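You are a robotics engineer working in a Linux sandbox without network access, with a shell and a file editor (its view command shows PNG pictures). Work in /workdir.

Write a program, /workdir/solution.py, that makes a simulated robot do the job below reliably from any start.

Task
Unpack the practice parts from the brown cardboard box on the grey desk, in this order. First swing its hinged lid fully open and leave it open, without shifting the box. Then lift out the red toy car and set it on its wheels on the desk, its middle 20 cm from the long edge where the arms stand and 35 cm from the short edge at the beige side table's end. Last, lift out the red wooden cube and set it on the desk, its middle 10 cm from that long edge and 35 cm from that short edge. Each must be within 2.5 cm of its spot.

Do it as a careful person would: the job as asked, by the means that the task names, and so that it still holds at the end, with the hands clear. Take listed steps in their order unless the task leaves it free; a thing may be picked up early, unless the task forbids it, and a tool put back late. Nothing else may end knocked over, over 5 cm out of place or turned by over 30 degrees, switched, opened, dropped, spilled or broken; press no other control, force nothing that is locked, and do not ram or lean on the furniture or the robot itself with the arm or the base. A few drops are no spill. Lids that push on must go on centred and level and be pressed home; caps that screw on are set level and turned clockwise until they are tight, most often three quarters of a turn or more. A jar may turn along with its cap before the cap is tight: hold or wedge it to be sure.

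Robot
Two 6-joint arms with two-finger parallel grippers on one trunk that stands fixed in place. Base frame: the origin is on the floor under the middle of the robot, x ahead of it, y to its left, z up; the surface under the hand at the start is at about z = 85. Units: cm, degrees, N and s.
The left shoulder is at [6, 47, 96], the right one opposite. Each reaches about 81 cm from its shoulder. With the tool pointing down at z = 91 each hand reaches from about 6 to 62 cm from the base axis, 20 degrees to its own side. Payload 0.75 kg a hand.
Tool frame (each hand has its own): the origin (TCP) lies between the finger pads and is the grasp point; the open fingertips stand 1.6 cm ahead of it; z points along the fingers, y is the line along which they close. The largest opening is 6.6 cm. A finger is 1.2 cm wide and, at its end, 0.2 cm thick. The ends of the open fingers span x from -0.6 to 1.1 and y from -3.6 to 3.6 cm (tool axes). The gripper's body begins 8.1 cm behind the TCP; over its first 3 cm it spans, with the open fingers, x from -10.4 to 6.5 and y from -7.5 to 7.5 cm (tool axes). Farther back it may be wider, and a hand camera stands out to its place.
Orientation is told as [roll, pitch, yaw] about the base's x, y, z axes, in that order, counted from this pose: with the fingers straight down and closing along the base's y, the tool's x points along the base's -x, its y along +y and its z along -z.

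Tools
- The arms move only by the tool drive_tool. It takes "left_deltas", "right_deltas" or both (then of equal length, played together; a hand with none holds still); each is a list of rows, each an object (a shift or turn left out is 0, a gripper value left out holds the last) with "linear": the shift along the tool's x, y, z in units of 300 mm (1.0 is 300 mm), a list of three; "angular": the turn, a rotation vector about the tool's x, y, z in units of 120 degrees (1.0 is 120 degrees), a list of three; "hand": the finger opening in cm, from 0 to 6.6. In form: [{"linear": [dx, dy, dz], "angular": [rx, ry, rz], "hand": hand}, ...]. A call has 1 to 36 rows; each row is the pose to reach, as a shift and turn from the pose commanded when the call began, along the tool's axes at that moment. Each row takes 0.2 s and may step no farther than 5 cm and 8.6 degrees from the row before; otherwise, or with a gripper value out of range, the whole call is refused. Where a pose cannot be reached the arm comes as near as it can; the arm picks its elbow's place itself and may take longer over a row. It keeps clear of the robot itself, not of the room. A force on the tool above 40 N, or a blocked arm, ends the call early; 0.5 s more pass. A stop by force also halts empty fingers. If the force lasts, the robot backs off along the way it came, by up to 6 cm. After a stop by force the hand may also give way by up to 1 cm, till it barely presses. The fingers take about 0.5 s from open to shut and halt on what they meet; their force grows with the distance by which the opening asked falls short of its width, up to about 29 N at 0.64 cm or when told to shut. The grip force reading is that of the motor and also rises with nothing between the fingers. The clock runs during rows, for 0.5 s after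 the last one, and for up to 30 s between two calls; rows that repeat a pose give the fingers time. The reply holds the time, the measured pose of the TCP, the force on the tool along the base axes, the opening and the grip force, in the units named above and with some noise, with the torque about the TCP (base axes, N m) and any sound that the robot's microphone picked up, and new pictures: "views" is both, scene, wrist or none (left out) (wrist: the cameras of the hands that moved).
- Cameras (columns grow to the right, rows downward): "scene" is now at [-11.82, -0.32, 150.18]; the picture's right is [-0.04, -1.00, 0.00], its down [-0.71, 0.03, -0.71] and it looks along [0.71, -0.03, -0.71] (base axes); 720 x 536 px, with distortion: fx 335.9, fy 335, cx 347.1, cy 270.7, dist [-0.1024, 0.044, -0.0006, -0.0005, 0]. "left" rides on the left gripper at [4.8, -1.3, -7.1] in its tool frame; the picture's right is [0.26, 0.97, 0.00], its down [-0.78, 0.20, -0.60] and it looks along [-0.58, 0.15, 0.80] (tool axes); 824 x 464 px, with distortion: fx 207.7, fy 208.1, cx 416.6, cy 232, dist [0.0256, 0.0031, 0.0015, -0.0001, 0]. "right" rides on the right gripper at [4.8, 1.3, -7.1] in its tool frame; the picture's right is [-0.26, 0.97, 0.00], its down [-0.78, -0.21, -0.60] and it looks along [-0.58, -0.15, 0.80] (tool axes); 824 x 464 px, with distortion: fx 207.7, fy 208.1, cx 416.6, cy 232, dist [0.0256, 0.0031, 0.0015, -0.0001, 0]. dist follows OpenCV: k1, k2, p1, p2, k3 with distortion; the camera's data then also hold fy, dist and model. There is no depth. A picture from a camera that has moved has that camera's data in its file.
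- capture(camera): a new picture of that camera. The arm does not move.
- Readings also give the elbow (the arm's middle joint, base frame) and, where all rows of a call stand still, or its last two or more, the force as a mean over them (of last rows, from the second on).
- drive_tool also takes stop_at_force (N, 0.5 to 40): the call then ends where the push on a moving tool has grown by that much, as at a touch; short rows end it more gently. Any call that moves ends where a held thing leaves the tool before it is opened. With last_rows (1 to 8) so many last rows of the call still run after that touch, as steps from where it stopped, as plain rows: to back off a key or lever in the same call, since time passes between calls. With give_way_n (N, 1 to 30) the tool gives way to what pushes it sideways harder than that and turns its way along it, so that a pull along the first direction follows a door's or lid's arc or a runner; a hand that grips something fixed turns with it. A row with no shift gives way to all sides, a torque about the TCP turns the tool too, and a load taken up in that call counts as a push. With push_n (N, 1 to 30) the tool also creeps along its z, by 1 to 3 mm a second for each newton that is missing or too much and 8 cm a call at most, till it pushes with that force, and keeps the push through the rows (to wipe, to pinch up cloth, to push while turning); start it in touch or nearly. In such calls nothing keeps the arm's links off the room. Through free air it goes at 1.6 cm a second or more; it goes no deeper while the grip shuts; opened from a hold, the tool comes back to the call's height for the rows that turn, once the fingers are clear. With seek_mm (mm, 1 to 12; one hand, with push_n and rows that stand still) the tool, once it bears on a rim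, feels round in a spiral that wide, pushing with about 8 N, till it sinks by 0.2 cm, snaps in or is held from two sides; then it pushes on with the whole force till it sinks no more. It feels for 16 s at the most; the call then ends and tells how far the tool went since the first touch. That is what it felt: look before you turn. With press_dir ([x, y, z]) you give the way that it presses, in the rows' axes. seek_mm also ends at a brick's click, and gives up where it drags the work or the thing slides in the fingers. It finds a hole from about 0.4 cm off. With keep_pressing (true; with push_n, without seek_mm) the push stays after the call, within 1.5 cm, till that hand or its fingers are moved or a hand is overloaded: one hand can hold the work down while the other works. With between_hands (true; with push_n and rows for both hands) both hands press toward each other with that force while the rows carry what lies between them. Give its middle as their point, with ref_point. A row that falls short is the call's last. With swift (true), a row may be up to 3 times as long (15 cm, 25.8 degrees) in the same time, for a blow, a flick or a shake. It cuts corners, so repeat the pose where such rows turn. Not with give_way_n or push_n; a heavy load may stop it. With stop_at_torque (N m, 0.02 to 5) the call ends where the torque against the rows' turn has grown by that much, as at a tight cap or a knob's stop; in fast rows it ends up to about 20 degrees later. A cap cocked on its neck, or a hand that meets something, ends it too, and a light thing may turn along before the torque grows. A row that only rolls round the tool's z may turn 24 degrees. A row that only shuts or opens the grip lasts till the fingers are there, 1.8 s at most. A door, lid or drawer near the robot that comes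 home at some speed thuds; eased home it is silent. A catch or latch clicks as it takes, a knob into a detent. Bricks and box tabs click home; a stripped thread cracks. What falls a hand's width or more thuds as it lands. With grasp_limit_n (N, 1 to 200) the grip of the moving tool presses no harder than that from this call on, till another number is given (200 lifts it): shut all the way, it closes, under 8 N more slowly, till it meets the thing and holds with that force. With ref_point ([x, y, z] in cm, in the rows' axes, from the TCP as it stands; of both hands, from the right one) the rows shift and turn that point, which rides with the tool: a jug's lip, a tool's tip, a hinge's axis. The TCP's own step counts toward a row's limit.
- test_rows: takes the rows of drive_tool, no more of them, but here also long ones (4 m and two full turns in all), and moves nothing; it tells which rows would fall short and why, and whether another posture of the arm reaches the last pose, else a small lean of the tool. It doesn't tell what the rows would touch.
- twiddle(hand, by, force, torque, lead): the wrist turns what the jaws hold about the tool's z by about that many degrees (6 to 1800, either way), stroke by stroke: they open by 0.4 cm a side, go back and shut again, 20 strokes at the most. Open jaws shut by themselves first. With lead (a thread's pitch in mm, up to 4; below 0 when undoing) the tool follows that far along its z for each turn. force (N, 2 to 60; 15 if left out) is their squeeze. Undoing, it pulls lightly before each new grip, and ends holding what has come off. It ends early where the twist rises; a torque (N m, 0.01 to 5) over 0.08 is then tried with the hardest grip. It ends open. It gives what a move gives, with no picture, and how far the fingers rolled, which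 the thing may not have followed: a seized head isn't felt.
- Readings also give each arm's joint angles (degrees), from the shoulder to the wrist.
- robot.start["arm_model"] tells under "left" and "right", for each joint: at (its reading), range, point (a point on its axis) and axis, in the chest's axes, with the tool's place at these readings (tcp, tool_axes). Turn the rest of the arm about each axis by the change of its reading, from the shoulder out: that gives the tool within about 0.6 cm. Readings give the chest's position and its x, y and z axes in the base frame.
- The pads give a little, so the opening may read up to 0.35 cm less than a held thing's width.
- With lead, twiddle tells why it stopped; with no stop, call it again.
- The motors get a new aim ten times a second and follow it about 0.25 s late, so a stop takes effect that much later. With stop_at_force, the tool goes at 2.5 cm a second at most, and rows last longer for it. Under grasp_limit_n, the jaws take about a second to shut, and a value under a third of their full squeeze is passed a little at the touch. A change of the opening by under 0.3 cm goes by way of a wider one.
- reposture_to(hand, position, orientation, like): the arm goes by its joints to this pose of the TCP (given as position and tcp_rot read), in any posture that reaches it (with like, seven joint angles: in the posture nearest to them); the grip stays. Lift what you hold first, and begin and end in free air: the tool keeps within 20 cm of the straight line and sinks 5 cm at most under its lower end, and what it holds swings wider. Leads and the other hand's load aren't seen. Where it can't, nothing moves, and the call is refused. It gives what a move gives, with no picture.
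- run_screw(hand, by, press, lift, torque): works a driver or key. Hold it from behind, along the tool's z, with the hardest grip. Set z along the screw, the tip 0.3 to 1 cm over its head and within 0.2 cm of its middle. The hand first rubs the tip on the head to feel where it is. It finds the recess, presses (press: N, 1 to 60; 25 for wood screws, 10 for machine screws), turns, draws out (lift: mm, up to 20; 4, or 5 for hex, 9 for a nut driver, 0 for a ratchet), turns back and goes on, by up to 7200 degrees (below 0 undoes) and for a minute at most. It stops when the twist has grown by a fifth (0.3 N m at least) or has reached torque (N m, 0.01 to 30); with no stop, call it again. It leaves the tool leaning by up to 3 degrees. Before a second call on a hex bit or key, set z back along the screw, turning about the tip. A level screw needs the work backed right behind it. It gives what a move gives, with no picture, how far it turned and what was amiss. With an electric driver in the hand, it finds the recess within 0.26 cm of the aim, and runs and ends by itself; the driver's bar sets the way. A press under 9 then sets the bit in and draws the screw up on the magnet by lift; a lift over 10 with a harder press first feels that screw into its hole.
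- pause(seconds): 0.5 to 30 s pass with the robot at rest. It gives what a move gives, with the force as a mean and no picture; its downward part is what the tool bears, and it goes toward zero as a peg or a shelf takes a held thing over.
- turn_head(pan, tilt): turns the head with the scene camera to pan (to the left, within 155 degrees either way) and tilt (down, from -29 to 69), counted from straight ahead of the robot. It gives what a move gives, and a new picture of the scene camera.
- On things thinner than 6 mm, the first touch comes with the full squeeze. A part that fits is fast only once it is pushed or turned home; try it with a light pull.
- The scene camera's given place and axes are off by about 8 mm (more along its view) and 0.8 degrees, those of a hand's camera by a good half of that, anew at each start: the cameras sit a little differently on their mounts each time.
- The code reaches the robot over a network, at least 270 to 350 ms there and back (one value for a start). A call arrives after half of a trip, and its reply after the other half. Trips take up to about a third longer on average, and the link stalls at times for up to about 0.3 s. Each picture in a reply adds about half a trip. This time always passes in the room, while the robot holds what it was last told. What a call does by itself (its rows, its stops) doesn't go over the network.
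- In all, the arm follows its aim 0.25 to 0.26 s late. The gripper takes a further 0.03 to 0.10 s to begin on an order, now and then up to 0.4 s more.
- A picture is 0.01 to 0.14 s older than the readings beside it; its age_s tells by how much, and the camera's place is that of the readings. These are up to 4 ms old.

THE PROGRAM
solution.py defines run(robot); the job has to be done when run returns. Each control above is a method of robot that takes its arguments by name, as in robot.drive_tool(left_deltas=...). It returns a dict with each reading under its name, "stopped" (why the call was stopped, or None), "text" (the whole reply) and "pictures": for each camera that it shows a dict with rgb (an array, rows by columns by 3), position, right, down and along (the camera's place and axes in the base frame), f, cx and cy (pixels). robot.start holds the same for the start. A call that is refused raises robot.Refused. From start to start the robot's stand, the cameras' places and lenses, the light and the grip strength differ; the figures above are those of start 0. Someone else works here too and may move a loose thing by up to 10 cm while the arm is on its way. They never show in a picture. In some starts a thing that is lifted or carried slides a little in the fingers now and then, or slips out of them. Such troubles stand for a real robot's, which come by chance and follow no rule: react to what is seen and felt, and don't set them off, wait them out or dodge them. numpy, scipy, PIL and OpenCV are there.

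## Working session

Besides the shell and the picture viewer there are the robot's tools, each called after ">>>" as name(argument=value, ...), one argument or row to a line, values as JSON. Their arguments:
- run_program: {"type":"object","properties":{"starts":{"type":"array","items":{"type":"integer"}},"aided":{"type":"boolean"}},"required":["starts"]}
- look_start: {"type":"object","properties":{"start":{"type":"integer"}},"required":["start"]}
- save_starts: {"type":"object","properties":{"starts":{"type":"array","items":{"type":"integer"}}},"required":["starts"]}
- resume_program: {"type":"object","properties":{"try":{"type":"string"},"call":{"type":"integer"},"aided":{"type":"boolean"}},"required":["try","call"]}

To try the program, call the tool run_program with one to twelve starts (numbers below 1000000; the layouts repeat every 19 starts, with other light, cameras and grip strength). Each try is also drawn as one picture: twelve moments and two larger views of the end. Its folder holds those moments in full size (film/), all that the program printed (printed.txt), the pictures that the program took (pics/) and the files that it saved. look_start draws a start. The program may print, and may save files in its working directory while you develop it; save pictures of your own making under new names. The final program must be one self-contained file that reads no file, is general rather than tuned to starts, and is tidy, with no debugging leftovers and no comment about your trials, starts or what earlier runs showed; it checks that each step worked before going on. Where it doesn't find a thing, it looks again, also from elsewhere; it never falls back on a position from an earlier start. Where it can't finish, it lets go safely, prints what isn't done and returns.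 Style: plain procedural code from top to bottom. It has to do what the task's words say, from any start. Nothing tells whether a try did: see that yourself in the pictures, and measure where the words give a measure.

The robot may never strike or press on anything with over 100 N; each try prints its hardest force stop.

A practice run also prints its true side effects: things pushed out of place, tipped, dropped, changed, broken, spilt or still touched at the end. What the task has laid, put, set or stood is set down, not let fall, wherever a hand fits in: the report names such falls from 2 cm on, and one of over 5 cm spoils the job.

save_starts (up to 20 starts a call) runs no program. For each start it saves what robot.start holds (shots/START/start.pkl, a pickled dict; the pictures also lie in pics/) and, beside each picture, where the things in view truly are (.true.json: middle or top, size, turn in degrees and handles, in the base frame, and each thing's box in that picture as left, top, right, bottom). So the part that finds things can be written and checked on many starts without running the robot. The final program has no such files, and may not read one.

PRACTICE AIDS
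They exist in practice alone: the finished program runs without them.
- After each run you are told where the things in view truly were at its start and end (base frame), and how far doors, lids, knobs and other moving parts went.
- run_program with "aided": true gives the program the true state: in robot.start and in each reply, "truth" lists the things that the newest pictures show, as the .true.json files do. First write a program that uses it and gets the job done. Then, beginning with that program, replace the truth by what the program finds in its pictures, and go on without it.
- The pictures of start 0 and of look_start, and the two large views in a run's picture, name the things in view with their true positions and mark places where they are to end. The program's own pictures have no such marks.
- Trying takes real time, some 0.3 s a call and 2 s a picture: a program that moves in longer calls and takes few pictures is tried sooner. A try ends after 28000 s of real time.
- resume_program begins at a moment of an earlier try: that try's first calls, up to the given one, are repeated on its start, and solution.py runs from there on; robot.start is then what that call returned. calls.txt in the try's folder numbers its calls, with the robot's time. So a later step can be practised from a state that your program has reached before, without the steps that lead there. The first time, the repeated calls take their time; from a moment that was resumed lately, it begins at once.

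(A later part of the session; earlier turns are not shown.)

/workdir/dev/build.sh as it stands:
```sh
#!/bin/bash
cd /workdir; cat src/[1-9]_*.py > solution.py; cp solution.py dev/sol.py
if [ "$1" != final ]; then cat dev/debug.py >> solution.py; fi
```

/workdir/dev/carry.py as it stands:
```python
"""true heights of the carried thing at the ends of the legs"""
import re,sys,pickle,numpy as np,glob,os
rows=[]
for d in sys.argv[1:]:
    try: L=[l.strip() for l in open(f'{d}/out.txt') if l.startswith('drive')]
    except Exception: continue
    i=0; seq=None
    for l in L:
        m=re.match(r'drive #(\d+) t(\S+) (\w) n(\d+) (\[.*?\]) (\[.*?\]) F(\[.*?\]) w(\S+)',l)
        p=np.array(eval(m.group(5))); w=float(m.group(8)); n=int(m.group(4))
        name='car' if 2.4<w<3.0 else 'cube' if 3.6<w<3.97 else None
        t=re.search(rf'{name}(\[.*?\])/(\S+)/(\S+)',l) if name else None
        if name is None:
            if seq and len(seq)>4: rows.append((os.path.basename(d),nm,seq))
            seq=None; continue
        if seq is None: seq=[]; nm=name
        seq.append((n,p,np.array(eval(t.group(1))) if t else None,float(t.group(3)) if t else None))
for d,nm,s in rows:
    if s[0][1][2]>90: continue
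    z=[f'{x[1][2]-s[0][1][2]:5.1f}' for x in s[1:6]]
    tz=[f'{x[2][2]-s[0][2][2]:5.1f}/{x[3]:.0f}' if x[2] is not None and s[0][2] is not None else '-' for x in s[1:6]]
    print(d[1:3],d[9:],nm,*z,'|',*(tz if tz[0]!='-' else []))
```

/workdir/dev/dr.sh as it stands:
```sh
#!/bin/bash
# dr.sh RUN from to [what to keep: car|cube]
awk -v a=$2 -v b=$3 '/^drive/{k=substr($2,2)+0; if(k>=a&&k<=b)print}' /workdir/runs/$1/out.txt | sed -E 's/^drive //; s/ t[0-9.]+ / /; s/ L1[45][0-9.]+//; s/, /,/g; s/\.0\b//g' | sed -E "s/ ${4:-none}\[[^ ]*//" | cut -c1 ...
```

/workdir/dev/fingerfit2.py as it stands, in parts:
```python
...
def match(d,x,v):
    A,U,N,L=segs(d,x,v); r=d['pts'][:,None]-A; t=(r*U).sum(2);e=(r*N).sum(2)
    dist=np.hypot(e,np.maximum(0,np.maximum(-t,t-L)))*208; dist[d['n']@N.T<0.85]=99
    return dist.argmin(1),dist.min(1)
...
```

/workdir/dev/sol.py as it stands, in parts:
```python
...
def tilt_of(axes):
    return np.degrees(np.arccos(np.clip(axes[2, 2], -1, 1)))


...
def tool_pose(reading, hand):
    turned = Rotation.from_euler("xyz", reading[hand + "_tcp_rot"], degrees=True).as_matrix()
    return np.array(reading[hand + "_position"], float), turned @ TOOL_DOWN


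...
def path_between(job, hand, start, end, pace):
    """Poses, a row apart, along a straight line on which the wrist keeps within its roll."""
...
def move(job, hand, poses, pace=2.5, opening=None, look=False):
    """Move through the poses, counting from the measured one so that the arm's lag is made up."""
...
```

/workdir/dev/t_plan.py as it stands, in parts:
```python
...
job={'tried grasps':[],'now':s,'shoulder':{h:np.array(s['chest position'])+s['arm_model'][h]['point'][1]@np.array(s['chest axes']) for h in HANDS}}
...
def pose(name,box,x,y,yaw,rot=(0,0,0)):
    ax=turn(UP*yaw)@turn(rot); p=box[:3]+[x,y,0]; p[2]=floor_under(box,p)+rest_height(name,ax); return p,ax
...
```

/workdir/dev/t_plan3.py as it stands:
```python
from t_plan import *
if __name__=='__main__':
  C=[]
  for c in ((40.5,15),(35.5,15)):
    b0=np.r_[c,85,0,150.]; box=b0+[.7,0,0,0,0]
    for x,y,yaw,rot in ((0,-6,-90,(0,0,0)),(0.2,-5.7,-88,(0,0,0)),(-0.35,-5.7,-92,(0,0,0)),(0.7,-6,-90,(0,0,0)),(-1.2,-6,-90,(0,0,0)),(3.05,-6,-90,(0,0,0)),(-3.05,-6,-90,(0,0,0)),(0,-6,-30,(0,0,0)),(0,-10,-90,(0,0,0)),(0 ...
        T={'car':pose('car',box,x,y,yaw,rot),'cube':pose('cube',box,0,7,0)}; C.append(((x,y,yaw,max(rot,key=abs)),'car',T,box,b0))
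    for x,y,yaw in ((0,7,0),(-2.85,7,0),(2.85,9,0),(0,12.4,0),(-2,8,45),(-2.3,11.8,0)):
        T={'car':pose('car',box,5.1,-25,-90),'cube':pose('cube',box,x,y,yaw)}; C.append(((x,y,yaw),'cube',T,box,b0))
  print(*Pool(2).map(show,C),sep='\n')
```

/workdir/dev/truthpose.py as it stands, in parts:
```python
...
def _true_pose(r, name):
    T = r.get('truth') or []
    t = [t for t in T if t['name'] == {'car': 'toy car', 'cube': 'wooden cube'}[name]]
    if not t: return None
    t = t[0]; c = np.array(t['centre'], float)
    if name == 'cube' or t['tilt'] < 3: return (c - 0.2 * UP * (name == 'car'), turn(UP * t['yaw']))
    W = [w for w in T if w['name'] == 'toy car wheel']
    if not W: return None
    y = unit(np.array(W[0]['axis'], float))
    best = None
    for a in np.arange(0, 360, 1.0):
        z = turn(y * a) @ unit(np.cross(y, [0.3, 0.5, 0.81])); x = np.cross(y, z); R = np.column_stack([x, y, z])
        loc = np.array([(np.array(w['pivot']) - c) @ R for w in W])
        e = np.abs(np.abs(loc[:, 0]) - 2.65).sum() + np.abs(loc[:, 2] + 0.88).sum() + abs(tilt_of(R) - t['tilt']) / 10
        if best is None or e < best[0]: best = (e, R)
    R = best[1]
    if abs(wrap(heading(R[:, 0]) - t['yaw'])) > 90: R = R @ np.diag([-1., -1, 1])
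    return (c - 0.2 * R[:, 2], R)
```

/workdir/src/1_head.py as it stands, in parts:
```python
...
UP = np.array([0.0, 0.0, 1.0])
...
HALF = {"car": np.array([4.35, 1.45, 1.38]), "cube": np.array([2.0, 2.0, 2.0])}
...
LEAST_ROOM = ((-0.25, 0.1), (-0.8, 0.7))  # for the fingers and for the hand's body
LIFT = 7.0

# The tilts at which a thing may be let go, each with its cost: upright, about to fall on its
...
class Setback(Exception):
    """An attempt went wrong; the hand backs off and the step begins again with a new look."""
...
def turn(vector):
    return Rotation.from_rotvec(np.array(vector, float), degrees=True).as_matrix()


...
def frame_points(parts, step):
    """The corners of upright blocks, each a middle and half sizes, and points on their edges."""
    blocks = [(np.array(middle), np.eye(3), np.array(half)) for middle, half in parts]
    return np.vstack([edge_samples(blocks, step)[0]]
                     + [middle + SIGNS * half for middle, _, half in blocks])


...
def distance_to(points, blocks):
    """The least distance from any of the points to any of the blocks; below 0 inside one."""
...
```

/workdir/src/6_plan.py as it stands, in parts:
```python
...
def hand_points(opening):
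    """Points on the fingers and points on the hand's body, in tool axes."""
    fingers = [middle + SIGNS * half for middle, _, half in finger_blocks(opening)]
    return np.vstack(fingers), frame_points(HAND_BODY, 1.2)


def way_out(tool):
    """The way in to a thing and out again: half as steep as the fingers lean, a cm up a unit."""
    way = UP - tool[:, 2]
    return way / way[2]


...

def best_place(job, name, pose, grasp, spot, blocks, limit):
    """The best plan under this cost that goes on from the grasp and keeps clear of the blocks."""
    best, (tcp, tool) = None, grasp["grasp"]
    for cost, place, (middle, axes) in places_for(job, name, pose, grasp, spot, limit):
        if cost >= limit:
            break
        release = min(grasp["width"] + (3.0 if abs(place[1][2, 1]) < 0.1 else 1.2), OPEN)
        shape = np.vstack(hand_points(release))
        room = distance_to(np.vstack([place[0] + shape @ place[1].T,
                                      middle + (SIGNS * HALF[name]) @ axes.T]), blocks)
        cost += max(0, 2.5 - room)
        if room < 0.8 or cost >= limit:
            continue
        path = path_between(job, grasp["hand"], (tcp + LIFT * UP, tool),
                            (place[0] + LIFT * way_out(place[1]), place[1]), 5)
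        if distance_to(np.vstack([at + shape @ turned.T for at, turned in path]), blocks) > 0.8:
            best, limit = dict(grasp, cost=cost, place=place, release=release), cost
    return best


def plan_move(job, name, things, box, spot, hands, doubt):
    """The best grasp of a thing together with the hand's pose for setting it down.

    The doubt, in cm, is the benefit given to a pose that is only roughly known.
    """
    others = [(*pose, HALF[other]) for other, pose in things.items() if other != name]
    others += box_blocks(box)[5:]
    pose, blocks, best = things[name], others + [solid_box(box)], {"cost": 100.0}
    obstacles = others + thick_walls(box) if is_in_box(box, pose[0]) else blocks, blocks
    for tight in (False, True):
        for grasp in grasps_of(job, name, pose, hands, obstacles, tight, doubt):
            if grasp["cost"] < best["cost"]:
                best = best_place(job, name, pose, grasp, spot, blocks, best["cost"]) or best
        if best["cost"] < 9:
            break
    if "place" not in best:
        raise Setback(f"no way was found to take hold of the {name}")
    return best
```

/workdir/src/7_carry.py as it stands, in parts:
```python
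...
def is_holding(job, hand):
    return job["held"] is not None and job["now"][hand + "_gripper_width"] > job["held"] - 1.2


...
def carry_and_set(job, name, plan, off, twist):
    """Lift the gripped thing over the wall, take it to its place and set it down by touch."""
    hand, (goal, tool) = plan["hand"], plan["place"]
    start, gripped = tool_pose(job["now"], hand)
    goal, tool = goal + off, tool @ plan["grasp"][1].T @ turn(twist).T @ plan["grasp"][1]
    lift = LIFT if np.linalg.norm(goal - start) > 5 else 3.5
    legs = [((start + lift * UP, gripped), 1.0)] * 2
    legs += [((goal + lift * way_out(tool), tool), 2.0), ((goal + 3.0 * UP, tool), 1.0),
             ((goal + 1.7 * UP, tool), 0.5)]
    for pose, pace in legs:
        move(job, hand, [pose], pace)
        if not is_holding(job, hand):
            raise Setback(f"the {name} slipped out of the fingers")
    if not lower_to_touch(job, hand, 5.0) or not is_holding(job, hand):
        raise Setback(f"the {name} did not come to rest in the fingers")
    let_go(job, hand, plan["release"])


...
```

```bash
cd /workdir && python3 - <<'P'
import re
p='src/6_plan.py'; s=open(p).read()
s=s.replace('''def best_place(job, name, pose, grasp, spot, blocks, limit):''','''def level_path(job, hand, start, end, lift, pace):
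    """Poses from so far over the start to so far over the end."""
    return path_between(job, hand, (start[0] + lift * UP, start[1]),
                        (end[0] + lift * way_out(end[1]), end[1]), pace)


def room_along(path, points, blocks):
    """The least distance to the blocks of points, in tool axes, that ride along the path."""
    return distance_to(np.vstack([at + points @ axes.T for at, axes in path]), blocks)


def best_place(job, name, pose, grasp, spot, blocks, limit):''')
s=s.replace('''    best, (tcp, tool) = None, grasp["grasp"]
    for cost, place''','''    best = None
    for cost, place''')
s=s.replace('''        path = path_between(job, grasp["hand"], (tcp + LIFT * UP, tool),
                            (place[0] + LIFT * way_out(place[1]), place[1]), 5)
        if distance_to(np.vstack([at + shape @ turned.T for at, turned in path]), blocks) > 0.8:
            best, limit = dict(grasp, cost=cost, place=place, release=release), cost
    return best
''','''        path = level_path(job, grasp["hand"], grasp["grasp"], place, LIFT, 5)
        if room_along(path, shape, blocks) > 0.8:
            best, limit = dict(grasp, cost=cost, place=place, release=release), cost
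    return best


def lowest_route(job, name, pose, plan, blocks):
    """The least lift that has room, and the share of the way after which the thing can sink.

    Carried low, a thing that slips out has not far to fall.
    """
    (tcp, tool), (fingers, body) = plan["grasp"], hand_points(plan["opening"])
    thing = pose[0] - tcp + frame_points([(np.zeros(3), HALF[name])], 1.2) @ pose[1].T
    load = np.vstack([thing @ tool, fingers])
    for lift in np.arange(HOVER + 0.5, LIFT + 0.1, 0.5):
        level = level_path(job, plan["hand"], plan["grasp"], plan["place"], lift, 1.0)
        drop = plan["place"][0] + HOVER * UP - level[-1][0]
        for share in np.arange(0, 1, 0.05):
            sunk = np.interp(np.linspace(0, 1, len(level)), [share, 1], [0, 1])
            path = [(at + part * drop, axes) for (at, axes), part in zip(level, sunk)]
            if room_along(path, load, blocks) > 1.7 and room_along(path, body, blocks) > 0.8:
                return lift, share
    return LIFT, 1.0
''')
s=s.replace('''    """The best grasp of a thing together with the hand's pose for setting it down.
''','''    """The best grasp of a thing, the hand's pose for setting it down, and the route between.
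''')
s=s.replace('''        raise Setback(f"no way was found to take hold of the {name}")
    return best
''','''        raise Setback(f"no way was found to take hold of the {name}")
    desk = spot - 5 * UP, np.eye(3), np.array([100.0, 100.0, 5.0])
    return dict(best, route=lowest_route(job, name, pose, best, blocks + [desk]))
''')
open(p,'w').write(s)
p='src/1_head.py'; s=open(p).read()
s=s.replace("LIFT = 7.0\n","LIFT, HOVER = 7.0, 3.0  # the highest that a thing is carried, and its height over its place\n")
open(p,'w').write(s)
p='src/7_carry.py'; s=open(p).read()
a=s.index('    hand, (goal, tool) = plan["hand"], plan["place"]'); b=s.index('        if not is_holding(job, hand):\n            raise Setback(f"the {name} slipped')
s=s[:a]+'''    hand, (goal, tool), (lift, share) = plan["hand"], plan["place"], plan["route"]
    start, gripped = tool_pose(job["now"], hand)
    goal, tool = goal + off, tool @ plan["grasp"][1].T @ turn(twist).T @ plan["grasp"][1]
    level = level_path(job, hand, (start, gripped), (goal, tool), lift, 1.0)
    crest = level[max(0, int(np.ceil(share * len(level))) - 1)]
    legs = [([(start + lift * UP, gripped)], 1.0)] * 2 + [([crest, (goal + HOVER * UP, tool)], 2.0)]
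    legs += [([(goal + up * UP, tool)], 0.5) for up in (2.4, 1.7)]
    for poses, pace in legs:
        move(job, hand, poses, pace)
'''+s[b:]
open(p,'w').write(s)
P
bash dev/build.sh; cat dev/t_plan.py
```

```text
import pickle,time,sys
from sol import *
from multiprocessing import Pool
np.set_printoptions(precision=2,suppress=True,linewidth=200)
s=pickle.load(open('/workdir/shots/0/start.pkl','rb'))
job={'tried grasps':[],'now':s,'shoulder':{h:np.array(s['chest position'])+s['arm_model'][h]['point'][1]@np.array(s['chest axes']) for h in HANDS}}
def show(a):
    tag,name,things,box,b0=a
    spot=b0[:3]+({'car':[5.5,-25,0],'cube':[-4.5,-25,0]}[name]); t=time.process_time()
    try: p=plan_move(job,name,things,box,spot,HANDS,0.0)
    except Setback as e: return f"{tag} {name} NONE {time.process_time()-t:.0f}s"
    g,pl=p['grasp'],p['place']; blocks=thick_walls(box) if is_in_box(box,things[name][0]) else [solid_box(box)]
    ax=pl[1]@g[1].T@things[name][1]; mid=pl[0]+pl[1]@g[1].T@(things[name][0]-g[0])
    return f"{tag} {name} {p['hand'][0]} c{p['cost']:.1f} o{p['opening']:.1f} z{g[0][2]:.1f} dir{g[1][:,2].round(1)} roll{np.degrees(np.arcsin(g[1][2,1])):.0f} room{distance_to(g[0]+hand_points(p['opening'])[0]@g[1].T,blocks):.2f} | {(mid-spot)[:2].round()} tilt{tilt_of(ax):.0f} {time.process_time()-t:.0f}s".replace('  ',' ')
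def pose(name,box,x,y,yaw,rot=(0,0,0)):
    ax=turn(UP*yaw)@turn(rot); p=box[:3]+[x,y,0]; p[2]=floor_under(box,p)+rest_height(name,ax); return p,ax
if __name__=='__main__':
  C=[]
  for c in ((40.5,15),(35.5,10),(35.5,15))[int(sys.argv[1]):int(sys.argv[2])]:
    b0=np.r_[c,85,0,150.]; box=b0+[.4,0,0,0,0]
    for x,y,yaw,rot in ((0,-6,-90,(0,0,0)),(1.5,-6,-90,(0,0,0)),(-2.2,-6,-90,(0,0,0)),(3.05,-6,-90,(0,0,0)),(-3.05,-6,-90,(0,0,0)),(1,-6,-60,(0,0,0)),(0,-6,-10,(0,0,0)),(0,-10.1,-90,(0,0,0)),(0,-6,-90,(90,0,0)),(0,-6,-90,(115,0,0)),(0,-6,-90,(180,0,0)),(0,-12,-90,(0,-28,0)),(0,-17.5,90,(0,-28,0)),(5,-25,-50,(115,0,0)),(5,-25,-50,(180,0,0))):
        T={'car':pose('car',box,x,y,yaw,rot),'cube':pose('cube',box,0,7,0)}; C.append(((x,y,yaw,max(rot,key=abs)),'car',T,box,b0))
    for x,y,yaw in ((0,7,0),(-2.85,7,0),(2.85,7,0),(-2.56,7.8,10),(-2.05,7,45),(2.05,7,45),(2.2,7,25),(0,12.45,0),(2.4,12,0),(-7.3,0,0),(-8.1,0,45),(0,-17,10)):
        T={'car':pose('car',box,5.1,-25,-90),'cube':pose('cube',box,x,y,yaw)}; C.append(((x,y,yaw),'cube',T,box,b0))
  print(*Pool(2).map(show,C),sep='\n')
```

```bash
cd /workdir/dev && python3 - <<'P'
s=open('t_plan.py').read()
a=s.index('    return f"{tag} {name} {p[\'hand\'][0]} c')
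b=s.index('def pose(')
s=s[:a]+'''    return f"{tag} {name} {p['hand'][0]} c{p['cost']:.1f} route {p['route'][0]:.1f} {p['route'][1]:.2f} | {(mid-spot)[:2].round()} tilt{tilt_of(ax):.0f} {time.process_time()-t:.0f}s".replace('  ',' ')
'''+s[b:]
open('t_plan.py','w').write(s)
P
time python3 t_plan3.py; time python3 t_plan.py 1 2
```

```text
(0, -6, -90, 0) car r c5.8 route 6.5 0.65 | [0. 0.] tilt0 4s
(0.2, -5.7, -88, 0) car l c9.2 route 6.5 0.75 | [0. 0.] tilt0 6s
(-0.35, -5.7, -92, 0) car l c9.3 route 6.5 0.75 | [0. 0.] tilt0 6s
(0.7, -6, -90, 0) car r c10.9 route 6.5 0.65 | [0. 0.] tilt0 6s
(-1.2, -6, -90, 0) car r c16.0 route 6.5 0.60 | [0. 0.] tilt0 7s
(3.05, -6, -90, 0) car r c16.6 route 7.0 0.60 | [0. 0.] tilt0 4s
(-3.05, -6, -90, 0) car l c23.2 route 6.5 0.70 | [0. 0.] tilt0 4s
(0, -6, -30, 0) car l c13.8 route 7.0 1.00 | [0. 0.] tilt0 7s
(0, -10, -90, 0) car r c4.5 route 6.5 0.55 | [0. 0.] tilt0 2s
(0, -1, -90, 0) car l c9.3 route 6.5 0.80 | [0. 0.] tilt0 8s
(0, 7, 0) cube l c1.3 route 6.5 0.80 | [0. 0.] tilt0 2s
(-2.85, 7, 0) cube l c3.7 route 6.5 0.75 | [0. 0.] tilt0 2s
(2.85, 9, 0) cube l c3.1 route 6.5 0.80 | [0. 0.] tilt0 2s
(0, 12.4, 0) cube l c5.4 route 7.0 0.80 | [0. 0.] tilt0 2s
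(-2, 8, 45) cube l c7.8 route 7.0 1.00 | [0. 0.] tilt0 2s
(-2.3, 11.8, 0) cube l c19.2 route 6.5 0.85 | [0. 0.] tilt0 4s
(0, -6, -90, 0) car r c4.4 route 6.5 0.65 | [0. 0.] tilt0 3s
(0.2, -5.7, -88, 0) car l c6.0 route 6.5 0.70 | [0. 0.] tilt0 3s
(-0.35, -5.7, -92, 0) car l c7.5 route 6.5 0.75 | [0. 0.] tilt0 3s
(0.7, -6, -90, 0) car r c10.1 route 6.5 0.65 | [0. 0.] tilt0 6s
(-1.2, -6, -90, 0) car l c13.2 route 6.5 0.70 | [0. 0.] tilt0 6s
(3.05, -6, -90, 0) car l c15.7 route 7.0 0.75 | [0. 0.] tilt0 3s
(-3.05, -6, -90, 0) car r c20.8 route 6.5 0.60 | [0. 0.] tilt0 4s
(0, -6, -30, 0) car l c10.7 route 7.0 0.65 | [0. 0.] tilt0 7s
(0, -10, -90, 0) car r c3.6 route 6.5 0.55 | [0. 0.] tilt0 2s
(0, -1, -90, 0) car l c6.0 route 6.5 0.80 | [0. 0.] tilt0 4s
(0, 7, 0) cube l c0.7 route 6.5 0.80 | [0. 0.] tilt0 2s
(-2.85, 7, 0) cube l c3.0 route 6.5 0.75 | [0. 0.] tilt0 2s
(2.85, 9, 0) cube l c2.8 route 6.5 0.80 | [0. 0.] tilt0 2s
(0, 12.4, 0) cube l c4.9 route 7.0 0.80 | [0. 0.] tilt0 2s
(-2, 8, 45) cube l c7.7 route 7.0 1.00 | [0. 0.] tilt0 2s
(-2.3, 11.8, 0) cube l c18.6 route 6.5 0.85 | [0. 0.] tilt0 4s
(0, -6, -90, 0) car r c3.5 route 6.5 0.65 | [0. 0.] tilt0 2s
(1.5, -6, -90, 0) car r c9.8 route 6.5 0.70 | [0. 0.] tilt0 3s
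(-2.2, -6, -90, 0) car r c13.3 route 6.5 0.65 | [0. 0.] tilt0 4s
(3.05, -6, -90, 0) car r c14.4 route 6.5 0.70 | [0. 0.] tilt0 3s
(-3.05, -6, -90, 0) car r c19.4 route 6.5 0.65 | [0. 0.] tilt0 4s
(1, -6, -60, 0) car r c9.8 route 6.5 0.65 | [0. 0.] tilt0 4s
(0, -6, -10, 0) car r c5.2 route 7.0 1.00 | [0. 0.] tilt0 5s
(0, -10.1, -90, 0) car r c3.0 route 6.5 0.60 | [0. 0.] tilt0 1s
(0, -6, -90, 90) car r c7.7 route 7.0 1.00 | [0. 0.] tilt38 2s
(0, -6, -90, 115) car r c18.1 route 6.5 0.65 | [0. 0.] tilt115 4s
(0, -6, -90, 180) car l c12.4 route 7.0 1.00 | [0. 0.] tilt126 4s
(0, -12, -90, -28) car r c2.0 route 6.5 0.45 | [0. 0.] tilt0 1s
(0, -17.5, 90, -28) car r c0.8 route 4.0 0.00 | [0. 0.] tilt0 1s
(5, -25, -50, 115) car r c5.0 route 4.0 0.45 | [0. 0.] tilt38 1s
(5, -25, -50, 180) car r c8.3 route 3.5 0.00 | [0. 0.] tilt126 1s
(0, 7, 0) cube l c2.3 route 6.5 0.80 | [0. 0.] tilt0 2s
(-2.85, 7, 0) cube l c5.1 route 6.5 0.75 | [0. 0.] tilt0 3s
(2.85, 7, 0) cube l c1.9 route 6.5 0.80 | [0. 0.] tilt0 2s
(-2.56, 7.8, 10) cube l c5.7 route 6.5 0.80 | [0. 0.] tilt0 2s
(-2.05, 7, 45) cube l c9.3 route 7.0 1.00 | [0. 0.] tilt0 3s
(2.05, 7, 45) cube l c8.7 route 7.0 0.80 | [0. 0.] tilt0 1s
(2.2, 7, 25) cube l c3.7 route 6.5 0.80 | [0. 0.] tilt0 1s
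(0, 12.45, 0) cube l c6.9 route 7.0 0.80 | [0. 0.] tilt0 3s
(2.4, 12, 0) cube l c21.5 route 6.5 0.85 | [0. 0.] tilt0 7s
(-7.3, 0, 0) cube l c1.7 route 6.5 0.70 | [0. 0.] tilt0 1s
(-8.1, 0, 45) cube r c7.4 route 6.5 0.70 | [0. 0.] tilt0 1s
(0, -17, 10) cube r c2.4 route 6.5 0.00 | [0. 0.] tilt0 1s
real	1m4.468s
user	1m59.231s
sys	0m0.763s

real	0m35.608s
user	1m6.781s
sys	0m0.622s
```

```bash
cd /workdir && sed -i 's/room_along(path, load, blocks) > 1.7/room_along(path, load, blocks) > 1.5/' src/6_plan.py && bash dev/build.sh && python3 -c "import solution" && awk 'length>100' dev/sol.py | head
```

```text
(no output)
```

>>> run_program(
  starts=[3,4,5,9,11,17],
  aided=true,
)

```text
start 3: the program ran to its end; ended at 182 s after 71 calls; force stops 0; side effects: none; picture: runs/041_start3/film.png
truly, at the start (base frame, cm): mailer box lid middle [39.4, 15.0, 89.3], turned to -0.0 degrees (shut 0.0, open 150.0); grey desk front strip top [38.5, 25.0, 85.0], turned -90.0 degrees; cardboard mailer box middle [40.5, 15.0, 87.2], turned -90.0 degrees; pendant reset key middle [65.2, 6.6, 89.7], slid to -0.0 (shut 0.0, open 0.2)
truly, at the end (base frame, cm): mailer box lid middle [51.4, 15.0, 93.1], turned to 150.0 degrees (shut 0.0, open 150.0); toy car middle [45.9, -9.9, 86.6], turned -90.0 degrees; grey desk front strip top [38.5, 25.0, 85.0], turned -90.0 degrees; wooden cube middle [35.8, -10.1, 87.0], turned -149.0 degrees; cardboard mailer box middle [40.9, 14.9, 87.2], turned -89.0 degrees; toy car wheel middle [45.9, -12.6, 85.7], turned to -1.7 degrees (shut 0.0, open 360.0); toy car wheel middle [45.9, -7.3, 85.7], turned to -20.6 degrees (shut 0.0, open 360.0)
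truly, parts that move: mailer box lid turns from 0 (shut) to 150 (open) degrees: -0 at the start, -0 to 150 on the way, 150 at the end; pendant reset key slides from 0 (shut) to 2 (open) mm: -0 at the start, -0 to -0 on the way, -0 at the end; toy car wheel turns from 0 (shut) to 360 (open) degrees: 0.5 at the start, -2.7 to 0.5 on the way, -2.5 at the end; pendant teach switch turns from 0 (shut) to 70 (open) degrees: 0 at the start, 0 to 0 on the way, 0 at the end; emergency stop button slides from 0 (shut) to 4 (open) mm: 0 at the start, 0 to 0 on the way, 0 at the end; laptop space bar slides from 0 (shut) to 2 (open) mm: -0 at the start, -0 to -0 on the way, -0 at the end; toy car wheel turns from 0 (shut) to 360 (open) degrees: -2.5 at the start, -2.5 to -2.5 on the way, -2.5 at the end; toy car wheel turns from 0 (shut) to 360 (open) degrees: -2.5 at the start, -2.5 to -2.5 on the way, -2.5 at the end
Done: the lid is open, and the car and the cube are on their spots.

start 4: the program ran to its end; ended at 182 s after 72 calls; force stops 0; side effects: none; picture: runs/041_start4/film.png
truly, at the start (base frame, cm): mailer box lid middle [34.4, 10.0, 89.3], turned to -0.0 degrees (shut 0.0, open 150.0); grey desk front strip top [33.5, 20.0, 85.0], turned -90.0 degrees; cardboard mailer box middle [35.5, 10.0, 87.2], turned -90.0 degrees; pendant reset key middle [60.2, 1.6, 89.7], slid to -0.0 (shut 0.0, open 0.2); teach pendant middle [64.9, 3.7, 88.1], turned -89.0 degrees
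truly, at the end (base frame, cm): mailer box lid middle [46.7, 9.8, 93.1], turned to 150.0 degrees (shut 0.0, open 150.0); toy car middle [41.5, -15.6, 86.6], turned -92.0 degrees; grey desk front strip top [33.5, 20.0, 85.0], turned -90.0 degrees; wooden cube middle [30.7, -15.8, 87.0], turned -150.0 degrees; toy car wheel middle [41.4, -18.2, 85.7], turned to -20.8 degrees (shut 0.0, open 360.0); toy car wheel middle [41.6, -12.9, 85.7], turned to -23.6 degrees (shut 0.0, open 360.0); cardboard mailer box middle [36.2, 9.8, 87.2], turned -90.0 degrees; board eraser middle [56.0, 61.5, 86.5], turned -6.0 degrees
truly, parts that move: mailer box lid turns from 0 (shut) to 150 (open) degrees: -0 at the start, -0 to 150 on the way, 150 at the end; pendant reset key slides from 0 (shut) to 2 (open) mm: -0 at the start, -0 to -0 on the way, -0 at the end; toy car wheel turns from 0 (shut) to 360 (open) degrees: 1.6 at the start, -2.5 to 1.6 on the way, -2.5 at the end; pendant teach switch turns from 0 (shut) to 70 (open) degrees: 0 at the start, 0 to 0 on the way, 0 at the end; emergency stop button slides from 0 (shut) to 4 (open) mm: 0 at the start, 0 to 0 on the way, 0 at the end; toy car wheel turns from 0 (shut) to 360 (open) degrees: -1.7 at the start, -9.2 to -1.7 on the way, -9.2 at the end; toy car wheel turns from 0 (shut) to 360 (open) degrees: -2.5 at the start, -2.5 to -2.5 on the way, -2.5 at the end; toy car wheel turns from 0 (shut) to 360 (open) degrees: -8.3 at the start, -8.3 to -8.3 on the way, -8.3 at the end
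Done: the lid is open, and the car and the cube are on their spots.

start 5: the program ran to its end; ended at 183 s after 70 calls; force stops 0; side effects: none; picture: runs/041_start5/film.png
truly, at the start (base frame, cm): mailer box lid middle [34.4, 15.0, 89.3], turned to -0.0 degrees (shut 0.0, open 150.0); grey desk front strip top [33.5, 25.0, 85.0], turned -90.0 degrees; cardboard mailer box middle [35.5, 15.0, 87.2], turned -90.0 degrees; pendant reset key middle [60.2, 6.6, 89.7], slid to -0.0 (shut 0.0, open 0.2)
truly, at the end (base frame, cm): mailer box lid middle [46.7, 15.0, 93.1], turned to 150.0 degrees (shut 0.0, open 150.0); toy car middle [41.2, -9.9, 86.6], turned -89.0 degrees; grey desk front strip top [33.5, 25.0, 85.0], turned -90.0 degrees; wooden cube middle [31.3, -10.1, 87.0], turned -149.0 degrees; cardboard mailer box middle [36.2, 14.9, 87.2], turned -89.0 degrees; toy car wheel middle [41.3, -12.6, 85.7], turned to -28.6 degrees (shut 0.0, open 360.0); toy car wheel middle [41.2, -7.3, 85.7], turned to -11.2 degrees (shut 0.0, open 360.0); board eraser middle [56.0, 66.5, 86.5], turned -6.0 degrees
truly, parts that move: mailer box lid turns from 0 (shut) to 150 (open) degrees: -0 at the start, -0 to 150 on the way, 150 at the end; pendant reset key slides from 0 (shut) to 2 (open) mm: -0 at the start, -0 to -0 on the way, -0 at the end; toy car wheel turns from 0 (shut) to 360 (open) degrees: 0.6 at the start, -1.3 to 0.6 on the way, -1.3 at the end; pendant teach switch turns from 0 (shut) to 70 (open) degrees: 0 at the start, 0 to 0 on the way, 0 at the end; emergency stop button slides from 0 (shut) to 4 (open) mm: 0 at the start, 0 to 0 on the way, 0 at the end; laptop space bar slides from 0 (shut) to 2 (open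) mm: -0 at the start, -0 to -0 on the way, -0 at the end; toy car wheel turns from 0 (shut) to 360 (open) degrees: -1.3 at the start, -1.3 to -1.3 on the way, -1.3 at the end; toy car wheel turns from 0 (shut) to 360 (open) degrees: -0.8 at the start, -0.8 to -0.8 on the way, -0.8 at the end
Done: the lid is open, and the car and the cube are on their spots.

start 9: the program ran to its end; ended at 241 s after 89 calls; force stops 0; side effects: none; picture: runs/041_start9/film.png
truly, at the start (base frame, cm): mailer box lid middle [39.4, 15.0, 89.3], turned to -0.0 degrees (shut 0.0, open 150.0); grey desk front strip top [38.5, 25.0, 85.0], turned -90.0 degrees; cardboard mailer box middle [40.5, 15.0, 87.2], turned -90.0 degrees; pendant reset key middle [65.2, 6.6, 89.7], slid to -0.0 (shut 0.0, open 0.2)
truly, at the end (base frame, cm): mailer box lid middle [51.6, 14.9, 93.1], turned to 150.0 degrees (shut 0.0, open 150.0); toy car middle [46.2, -9.2, 86.6], turned -100.0 degrees; grey desk front strip top [38.5, 25.0, 85.0], turned -90.0 degrees; wooden cube middle [36.0, -10.1, 87.0], turned -148.0 degrees; cardboard mailer box middle [41.1, 14.8, 87.2], turned -89.0 degrees; toy car wheel middle [45.8, -11.8, 85.7], turned to -8.6 degrees (shut 0.0, open 360.0)
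truly, parts that move: mailer box lid turns from 0 (shut) to 150 (open) degrees: -0 at the start, -0 to 150 on the way, 150 at the end; pendant reset key slides from 0 (shut) to 2 (open) mm: -0 at the start, -0 to -0 on the way, -0 at the end; toy car wheel turns from 0 (shut) to 360 (open) degrees: 0.5 at the start, -8.6 to 0.5 on the way, -8.6 at the end; pendant teach switch turns from 0 (shut) to 70 (open) degrees: 0 at the start, 0 to 0 on the way, 0 at the end; emergency stop button slides from 0 (shut) to 4 (open) mm: 0 at the start, 0 to 0 on the way, 0 at the end; laptop space bar slides from 0 (shut) to 2 (open) mm: -0 at the start, -0 to -0 on the way, -0 at the end; toy car wheel turns from 0 (shut) to 360 (open) degrees: -2.6 at the start, -2.6 to -2.6 on the way, -2.6 at the end; toy car wheel turns from 0 (shut) to 360 (open) degrees: -2.7 at the start, -8.7 to -2.7 on the way, -8.7 at the end
Done: the lid is open, and the car and the cube are on their spots.

start 11: the program ran to its end; ended at 184 s after 71 calls; force stops 0; side effects: none; picture: runs/041_start11/film.png
truly, at the start (base frame, cm): mailer box lid middle [34.4, 15.0, 89.3], turned to -0.0 degrees (shut 0.0, open 150.0); grey desk front strip top [33.5, 25.0, 85.0], turned -90.0 degrees; cardboard mailer box middle [35.5, 15.0, 87.2], turned -90.0 degrees; pendant reset key middle [60.2, 6.6, 89.7], slid to -0.0 (shut 0.0, open 0.2)
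truly, at the end (base frame, cm): mailer box lid middle [46.4, 15.0, 93.1], turned to 150.0 degrees (shut 0.0, open 150.0); toy car middle [41.4, -10.4, 86.6], turned -91.0 degrees; grey desk front strip top [33.5, 25.0, 85.0], turned -90.0 degrees; wooden cube middle [30.7, -10.2, 87.0], turned -149.0 degrees; cardboard mailer box middle [36.0, 15.0, 87.2], turned -90.0 degrees; toy car wheel middle [41.3, -13.1, 85.7], turned to 0.5 degrees (shut 0.0, open 360.0); toy car wheel middle [41.4, -7.8, 85.7], turned to -14.1 degrees (shut 0.0, open 360.0); board eraser middle [56.0, 66.5, 86.5], turned -6.0 degrees
truly, parts that move: mailer box lid turns from 0 (shut) to 150 (open) degrees: -0 at the start, -0 to 150 on the way, 150 at the end; pendant reset key slides from 0 (shut) to 2 (open) mm: -0 at the start, -0 to -0 on the way, -0 at the end; toy car wheel turns from 0 (shut) to 360 (open) degrees: 0.4 at the start, -0.6 to 0.4 on the way, -0.6 at the end; pendant teach switch turns from 0 (shut) to 70 (open) degrees: 0 at the start, 0 to 0 on the way, 0 at the end; emergency stop button slides from 0 (shut) to 4 (open) mm: 0 at the start, 0 to 0 on the way, 0 at the end; laptop space bar slides from 0 (shut) to 2 (open) mm: -0 at the start, -0 to -0 on the way, -0 at the end; toy car wheel turns from 0 (shut) to 360 (open) degrees: -0.6 at the start, -0.6 to -0.6 on the way, -0.6 at the end; toy car wheel turns from 0 (shut) to 360 (open) degrees: -0.2 at the start, -0.2 to -0.2 on the way, -0.2 at the end
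Done: the lid is open, and the car and the cube are on their spots.

start 17: the program ran to its end; ended at 184 s after 67 calls; force stops 0; side effects: none; picture: runs/041_start17/film.png
truly, at the start (base frame, cm): mailer box lid middle [34.4, 15.0, 89.3], turned to -0.0 degrees (shut 0.0, open 150.0); grey desk front strip top [33.5, 25.0, 85.0], turned -90.0 degrees; cardboard mailer box middle [35.5, 15.0, 87.2], turned -90.0 degrees; pendant reset key middle [60.2, 6.6, 89.7], slid to -0.0 (shut 0.0, open 0.2); teach pendant middle [64.9, 8.7, 88.1], turned -89.0 degrees
truly, at the end (base frame, cm): mailer box lid middle [46.6, 14.9, 93.1], turned to 150.0 degrees (shut 0.0, open 150.0); toy car middle [40.8, -10.1, 86.6], turned -90.0 degrees; grey desk front strip top [33.5, 25.0, 85.0], turned -90.0 degrees; wooden cube middle [30.5, -10.0, 87.0], turned -150.0 degrees; cardboard mailer box middle [36.1, 15.0, 87.2], turned -90.0 degrees; toy car wheel middle [40.8, -12.7, 85.7], turned to -9.1 degrees (shut 0.0, open 360.0); board eraser middle [56.0, 66.5, 86.5], turned -6.0 degrees
truly, parts that move: mailer box lid turns from 0 (shut) to 150 (open) degrees: -0 at the start, -0 to 150 on the way, 150 at the end; pendant reset key slides from 0 (shut) to 2 (open) mm: -0 at the start, -0 to -0 on the way, -0 at the end; toy car wheel turns from 0 (shut) to 360 (open) degrees: 0.2 at the start, -9.1 to 0.2 on the way, -9.1 at the end; pendant teach switch turns from 0 (shut) to 70 (open) degrees: 0 at the start, 0 to 0 on the way, 0 at the end; emergency stop button slides from 0 (shut) to 4 (open) mm: 0 at the start, 0 to 0 on the way, 0 at the end; laptop space bar slides from 0 (shut) to 2 (open) mm: -0 at the start, -0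 to -0 on the way, -0 at the end; toy car wheel turns from 0 (shut) to 360 (open) degrees: -0.3 at the start, -0.3 to -0.3 on the way, -0.3 at the end; toy car wheel turns from 0 (shut) to 360 (open) degrees: -0.4 at the start, -0.4 to -0.4 on the way, -0.4 at the end
Done: the lid is open, and the car and the cube are on their spots.
```

```bash
cd /workdir && python3 dev/carry.py runs/041*; python3 dev/ev.py 041_start9 | cut -c1-200; for r in runs/041*; do grep -o "'route': .*" $r/out.txt | tr -d 'np.float64()' | tr '\n' ' '; echo; done | head -0; bash dev/dr.sh 041_start9 27 60 cube | cut -c1-130
```

```text
41 11 car   3.1   6.2   3.0   2.6   2.0 |   3.1/3   6.2/0   2.7/0   2.3/1   1.7/1
41 11 cube   4.2   6.1   4.2   2.5   1.4 |   4.2/3   6.1/0   4.2/1   2.6/0   1.5/0
41 17 car   3.4   6.7   3.7   2.7   1.3 |   3.3/2   6.7/0   3.4/2   2.5/2   1.1/2
41 17 cube   4.3   6.1   4.0   2.4   1.1 |   4.3/2   6.1/0   3.6/1   2.1/2   0.8/2
41 3 car   3.6   6.4   3.4   3.0   1.9 |   3.5/2   6.3/0   2.9/1   2.5/1   1.4/2
41 3 cube   4.5   6.4   5.0   2.8   1.8 |   4.4/2   6.4/0   4.9/7   2.8/6   1.8/5
41 4 car   3.0   6.0   3.3   3.1   2.0 |   3.0/2   5.9/0   3.2/1   3.0/1   2.0/1
41 4 cube   4.1   5.9   4.7   2.2   1.7 |   4.2/2   6.0/1   4.4/9   1.9/7   1.4/7
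41 5 car   3.7   6.6   3.3   2.6   2.1 |   3.7/2   6.6/0   3.2/1   2.6/1   2.1/1
41 5 cube   4.3   5.9   4.7   2.7   1.1 |   4.3/2   5.9/0   4.4/7   2.4/6   0.9/5
41 9 car   2.8   6.1   3.1   2.2   2.1 |   2.8/2   6.2/0   2.5/3   1.6/3   1.4/4
41 9 car   1.0   3.4   3.7   3.5   1.4 |   1.0/3   3.4/0   3.8/1   3.5/2   1.4/1
41 9 cube   4.5   6.5   4.7   2.7   1.5 |   4.5/2   6.4/0   4.7/7   2.8/6   1.6/5
== 041_start9
#1 see  | 
  #11 BOX [ 40.9  14.9 -90. ] l n3 [35.78, 13.57, 92.82]  w6.6
  #18 BOX [ 41.3  14.8 -89. ] l n3 [55.7, 12.39, 97.28]  w6.58
#21 see car[ 0.02 -6.02 1.78] yaw-91 up1.0 cube[0.63 7.31 2.35] yaw-1 up1.0 | car[41.2,8.8,87.0]/-89/0 cube[41.0,21.8,87.4]/-89/0
#27 r n2 [41.35,7.64,86.99] [0.7,-31.7,95] F[-16.7,-21.8,1.5] w4  car[41.2,8.8,87]/-89/0 B[41.1,14.8]/-89
#28 r n3 [41.33,7.71,87.02] [0.7,-31.8,94.9] F[-11.8,-16.2,1.4] w2.81  car[41.2,8.9,87]/-89/0 B[41.1,14.8]/-89
#29 r n6 [40.91,7.25,89.81] [2.8,-30.2,94] F[-0.6,-0.8,-8.8] w2.81  car[40.7,8.5,89.8]/-89/2 B[41.1,14.8]/-89
#30 r n4 [41.17,7.29,93.12] [0.2,-31.7,94.9] F[9.7,9.7,-4.3] w2.81  car[40.9,8.5,93.2]/-89/0 B[41.1,14.8]/-89
#31 r n11 [45.75,-10.95,90.14] [0.6,-33.1,95.1] F[17.5,10.4,-3.3] w2.81  car[46,-10.3,89.5]/-90/3 B[41.1,14.8]/-89
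#32 r n3 [45.72,-11.71,89.25] [0.4,-32.7,95] F[16.8,10,-3.7] w2.81  car[46,-11.1,88.6]/-90/3 B[41.1,14.8]/-89
#33 r n2 [45.84,-11.87,89.1] [-0.1,-32.2,95.3] F[0,-0.8,-1.3] w2.81  car[46.1,-11.3,88.4]/-90/4 B[41.1,14.8]/-89
#34 r n1 [46,-11.81,89.12] [-0.8,-32.3,95.7] F[-0.4,0.2,1.4] w2.81  car[46.2,-11.2,88.5]/-90/4 B[41.1,14.8]/-89
#35 r n1 [46.08,-11.76,89.09] [-1.3,-32.4,96] F[6.7,3.9,3.5] w2.81  car[46.3,-11.2,88.5]/-90/4 B[41.1,14.8]/-89
#36 r n1 [46.18,-11.7,89.11] [-1.7,-32.6,96.2] F[3.5,1.6,5.1] w2.81  car[46.4,-11.1,88.5]/-90/4 B[41.1,14.8]/-89
#37 r n1 [45.93,-11.82,88.98] [-0.8,-32.3,95.7] F[-4.7,-4.3,-3] w2.81  car[46.2,-11.2,88.4]/-90/4 B[41.1,14.8]/-89
#38 r n9 [45.91,-11.75,89.02] [-0.4,-32.2,95.1] F[1.8,1.7,0.1] w5.88  car[46.6,-11.3,86.6]/-100/0 B[41.1,14.8]/-89
#39 r n20 [27.98,-37.8,108.14] [0.5,-1,22.9] F[9,5.5,5.3] w5.88  car[46.6,-11.3,86.6]/-100/0 B[41.1,14.8]/-89
#40 r n1 [27.94,-37.85,108.13] [0.4,-1,22.9] F[9.9,5.1,4.1] w5.88  car[46.6,-11.3,86.6]/-100/0 B[41.1,14.8]/-89
#41 r n15 [46.61,-12.69,97.24] [-0.1,-14.2,78.6] F[-16.5,-13,-5.4] w6.58  car[46.6,-11.3,86.6]/-100/0 B[41.1,14.8]/-89
#42 r n4 [46.72,-12.17,92.94] [1.8,-6.6,83.1] F[-18.2,-14.1,-3.5] w5.38  car[46.6,-11.3,86.6]/-100/0 B[41.1,14.8]/-89
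#43 r n3 [46.82,-12.15,91.66] [1.4,-6.9,83.6] F[4.3,3.9,6.1] w5.38  car[46.6,-11.3,86.6]/-100/0 B[41.1,14.8]/-89
#44 r n5 [47.03,-12.23,88.89] [1.2,-6.5,83.1] F[3.3,2.4,4.9] w5.38  car[46.6,-11.3,86.6]/-100/0 B[41.1,14.8]/-89
#45 r n3 [47.09,-12.17,87.33] [1.8,-6,82.9] F[0.3,-0.1,4.7] w5.38  car[46.6,-11.3,86.6]/-100/0 B[41.1,14.8]/-89
#46 r n2 [46.99,-11.95,86.76] [1.6,-6.4,82.9] F[4.6,2.8,4.6] w5.38  car[46.6,-11.3,86.6]/-100/0 B[41.1,14.8]/-89
#47 r n3 [46.94,-11.9,86.71] [1.6,-6.4,83] F[4.1,3.2,7] w2.81  car[46.6,-11.3,86.6]/-100/0 B[41.1,14.8]/-89
#48 r n4 [46.44,-12.29,87.73] [3.6,-4.4,82.9] F[-1.1,-1.3,-8.4] w2.81  car[46.1,-11.6,87.6]/-100/3 B[41.1,14.8]/-89
#49 r n3 [46.93,-11.87,90.12] [1.8,-6.3,83.1] F[-0.4,-0.7,-8.3] w2.81  car[46.6,-11.2,90]/-100/0 B[41.1,14.8]/-89
#50 r n2 [46.29,-10.38,90.43] [1,-7.3,82.7] F[-7.4,-6.9,-4.8] w2.81  car[45.9,-9.7,90.4]/-100/1 B[41.1,14.8]/-89
#51 r n4 [46.59,-10.09,90.19] [0.3,-7.7,82.7] F[-10.1,-9,1.6] w2.81  car[46.2,-9.4,90.1]/-100/2 B[41.1,14.8]/-89
#52 r n5 [46.47,-10.07,88.07] [1,-6.3,82.9] F[-5.9,-6.7,0.5] w2.81  car[46.1,-9.4,88]/-100/1 B[41.1,14.8]/-89
#53 r n1 [46.51,-10,87.88] [1,-6.4,82.9] F[3.4,2.4,5.3] w2.81  car[46.2,-9.3,87.7]/-100/1 B[41.1,14.8]/-89
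#54 r n1 [46.45,-10.09,87.49] [1,-6.3,82.8] F[0.6,0.9,4.2] w2.81  car[46.1,-9.4,87.4]/-100/1 B[41.1,14.8]/-89
#55 r n1 [46.5,-10.02,87.22] [0.9,-6.4,82.8] F[3,1.4,4.9] w2.81  car[46.2,-9.4,87.1]/-100/1 B[41.1,14.8]/-89
#56 r n1 [46.53,-10.05,86.93] [0.9,-6.4,82.8] F[3.8,3,5.2] w2.81  car[46.2,-9.4,86.8]/-100/1 B[41.1,14.8]/-89
#57 r n1 [46.54,-10,86.69] [0.8,-6.5,82.8] F[4.5,2.6,7.2] w2.81  car[46.2,-9.3,86.6]/-100/1 B[41.1,14.8]/-89
#58 r n1 [46.56,-9.77,86.66] [0.6,-7,82.8] F[9.7,7.2,10.8] w2.81  car[46.2,-9.1,86.6]/-100/1 B[41.1,14.8]/-89
#59 r n1 [46.55,-9.88,86.66] [0.7,-6.9,82.8] F[0.4,-0.7,5.8] w2.81  car[46.2,-9.2,86.6]/-100/0 B[41.1,14.8]/-89
#60 r n9 [46.62,-10.1,86.56] [1,-6.6,83] F[3.6,1.5,4.5] w5.88  car[46.2,-9.2,86.6]/-100/0 B[41.1,14.8]/-89Traceback (most recent call last):
  File "/workdir/dev/ev.py", line 19, in <module>
    gr=re.search(r"'grasp': \((.*?)\), 'place'",l).group(1).replace('array','').replace(' ','')
       ^^^^^^^^^^^^^^^^^^^^^^^^^^^^^^^^^^^^^^^^^^^^^^^^^
AttributeError: 'NoneType' object has no attribute 'group'
```

```bash
cd /workdir && cat > dev/touch.py <<'P'
import re,sys,numpy as np,os
free={'l':[],'r':[]}; seqs=[]; first=[]
for d in sys.argv[1:]:
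    try: L=[l.strip() for l in open(f'{d}/out.txt') if l.startswith('drive')]
    except Exception: continue
    prev=None; cur=[]
    for l in L:
        m=re.match(r'drive #(\d+) t(\S+) (\w) n(\d+) (\[.*?\]) (\[.*?\]) F(\[.*?\]) w(\S+)',l)
        p=np.array(eval(m.group(5))); w=float(m.group(8)); n=int(m.group(4)); F=eval(m.group(7)); h=m.group(3)
        name='car' if 2.4<w<3.0 else 'cube' if 3.6<w<3.97 else None
        t=re.search(rf'{name}(\[.*?\])/(\S+)/(\S+)',l) if name else None
        if name and n==1 and t and prev is not None and float(t.group(3))%90<12:
            gap=eval(t.group(1))[2]-(86.6 if name=='car' else 87.0)
            cur.append((prev[2]-p[2],F[2],gap,np.linalg.norm(F)))
            if gap>0.25: free[h].append((prev[2]-p[2],F[2]))
        elif cur: seqs.append((os.path.basename(d),h,np.array(cur))); cur=[]
        prev=p
for h in 'lr':
    A=np.array(free[h]); print(h,len(A),'sunk',np.percentile(A[:,0],[0,1,5,50,95,100]).round(2),'Fz',np.percentile(A[:,1],[0,5,50,95,99,100]).round(1))
T=[]
for d,h,A in seqs:
    B=A[A[:,2]<0.12]
    if len(B)>=3: T.append(B[:3,1])
print('Fz at 1st,2nd,3rd touching step',np.percentile(T,[0,5,50,95,100],axis=0).round(1).tolist())
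print('last gap',np.percentile([A[-1,2] for _,_,A in seqs],[0,50,90,95,100]).round(2),[(d,round(A[-1,2],1)) for d,_,A in seqs if A[-1,2]>0.5])
print('|F| max',np.percentile([A[:,3].max() for _,_,A in seqs],[50,95,100]).round(1))
P
python3 dev/touch.py runs/01[5-9]* runs/02* runs/032* runs/041*; sed -i "s/\"'grasp': \\\\((.\*?)\\\\), 'place'\"/\"'grasp': \\\\((.*?)\\\\), 'place'\"/" dev/ev.py; grep -m1 plan_move runs/041_start9/out.txt | cut -c1-300
```

```text
l 278 sunk [-0.03 -0.01  0.06  0.34  0.51  0.77] Fz [ 0.9  3.9  5.6  7.   9.3 12. ]
r 224 sunk [-1.81 -0.5   0.    0.33  0.43  0.6 ] Fz [-7.7  1.6  5.4  6.5  6.7  7.3]
Fz at 1st,2nd,3rd touching step [[4.8, 6.6, -0.8], [5.5, 7.1, 2.8], [6.7, 9.2, 10.4], [9.9, 12.7, 13.7], [11.9, 14.0, 15.4]]
last gap [0.   0.   0.28 1.66 5.3 ] [('015_start19', np.float64(3.5)), ('015_start19', np.float64(3.9)), ('019_start20', np.float64(4.5)), ('022_start4', np.float64(3.7)), ('023_start0', np.float64(3.1)), ('029_start7', np.float64(5.3)), ('041_start9', np.float64(1.8))]
|F| max [13.8 25.4 29.9]
plan_move ERR invalid index to scalar variable.
```

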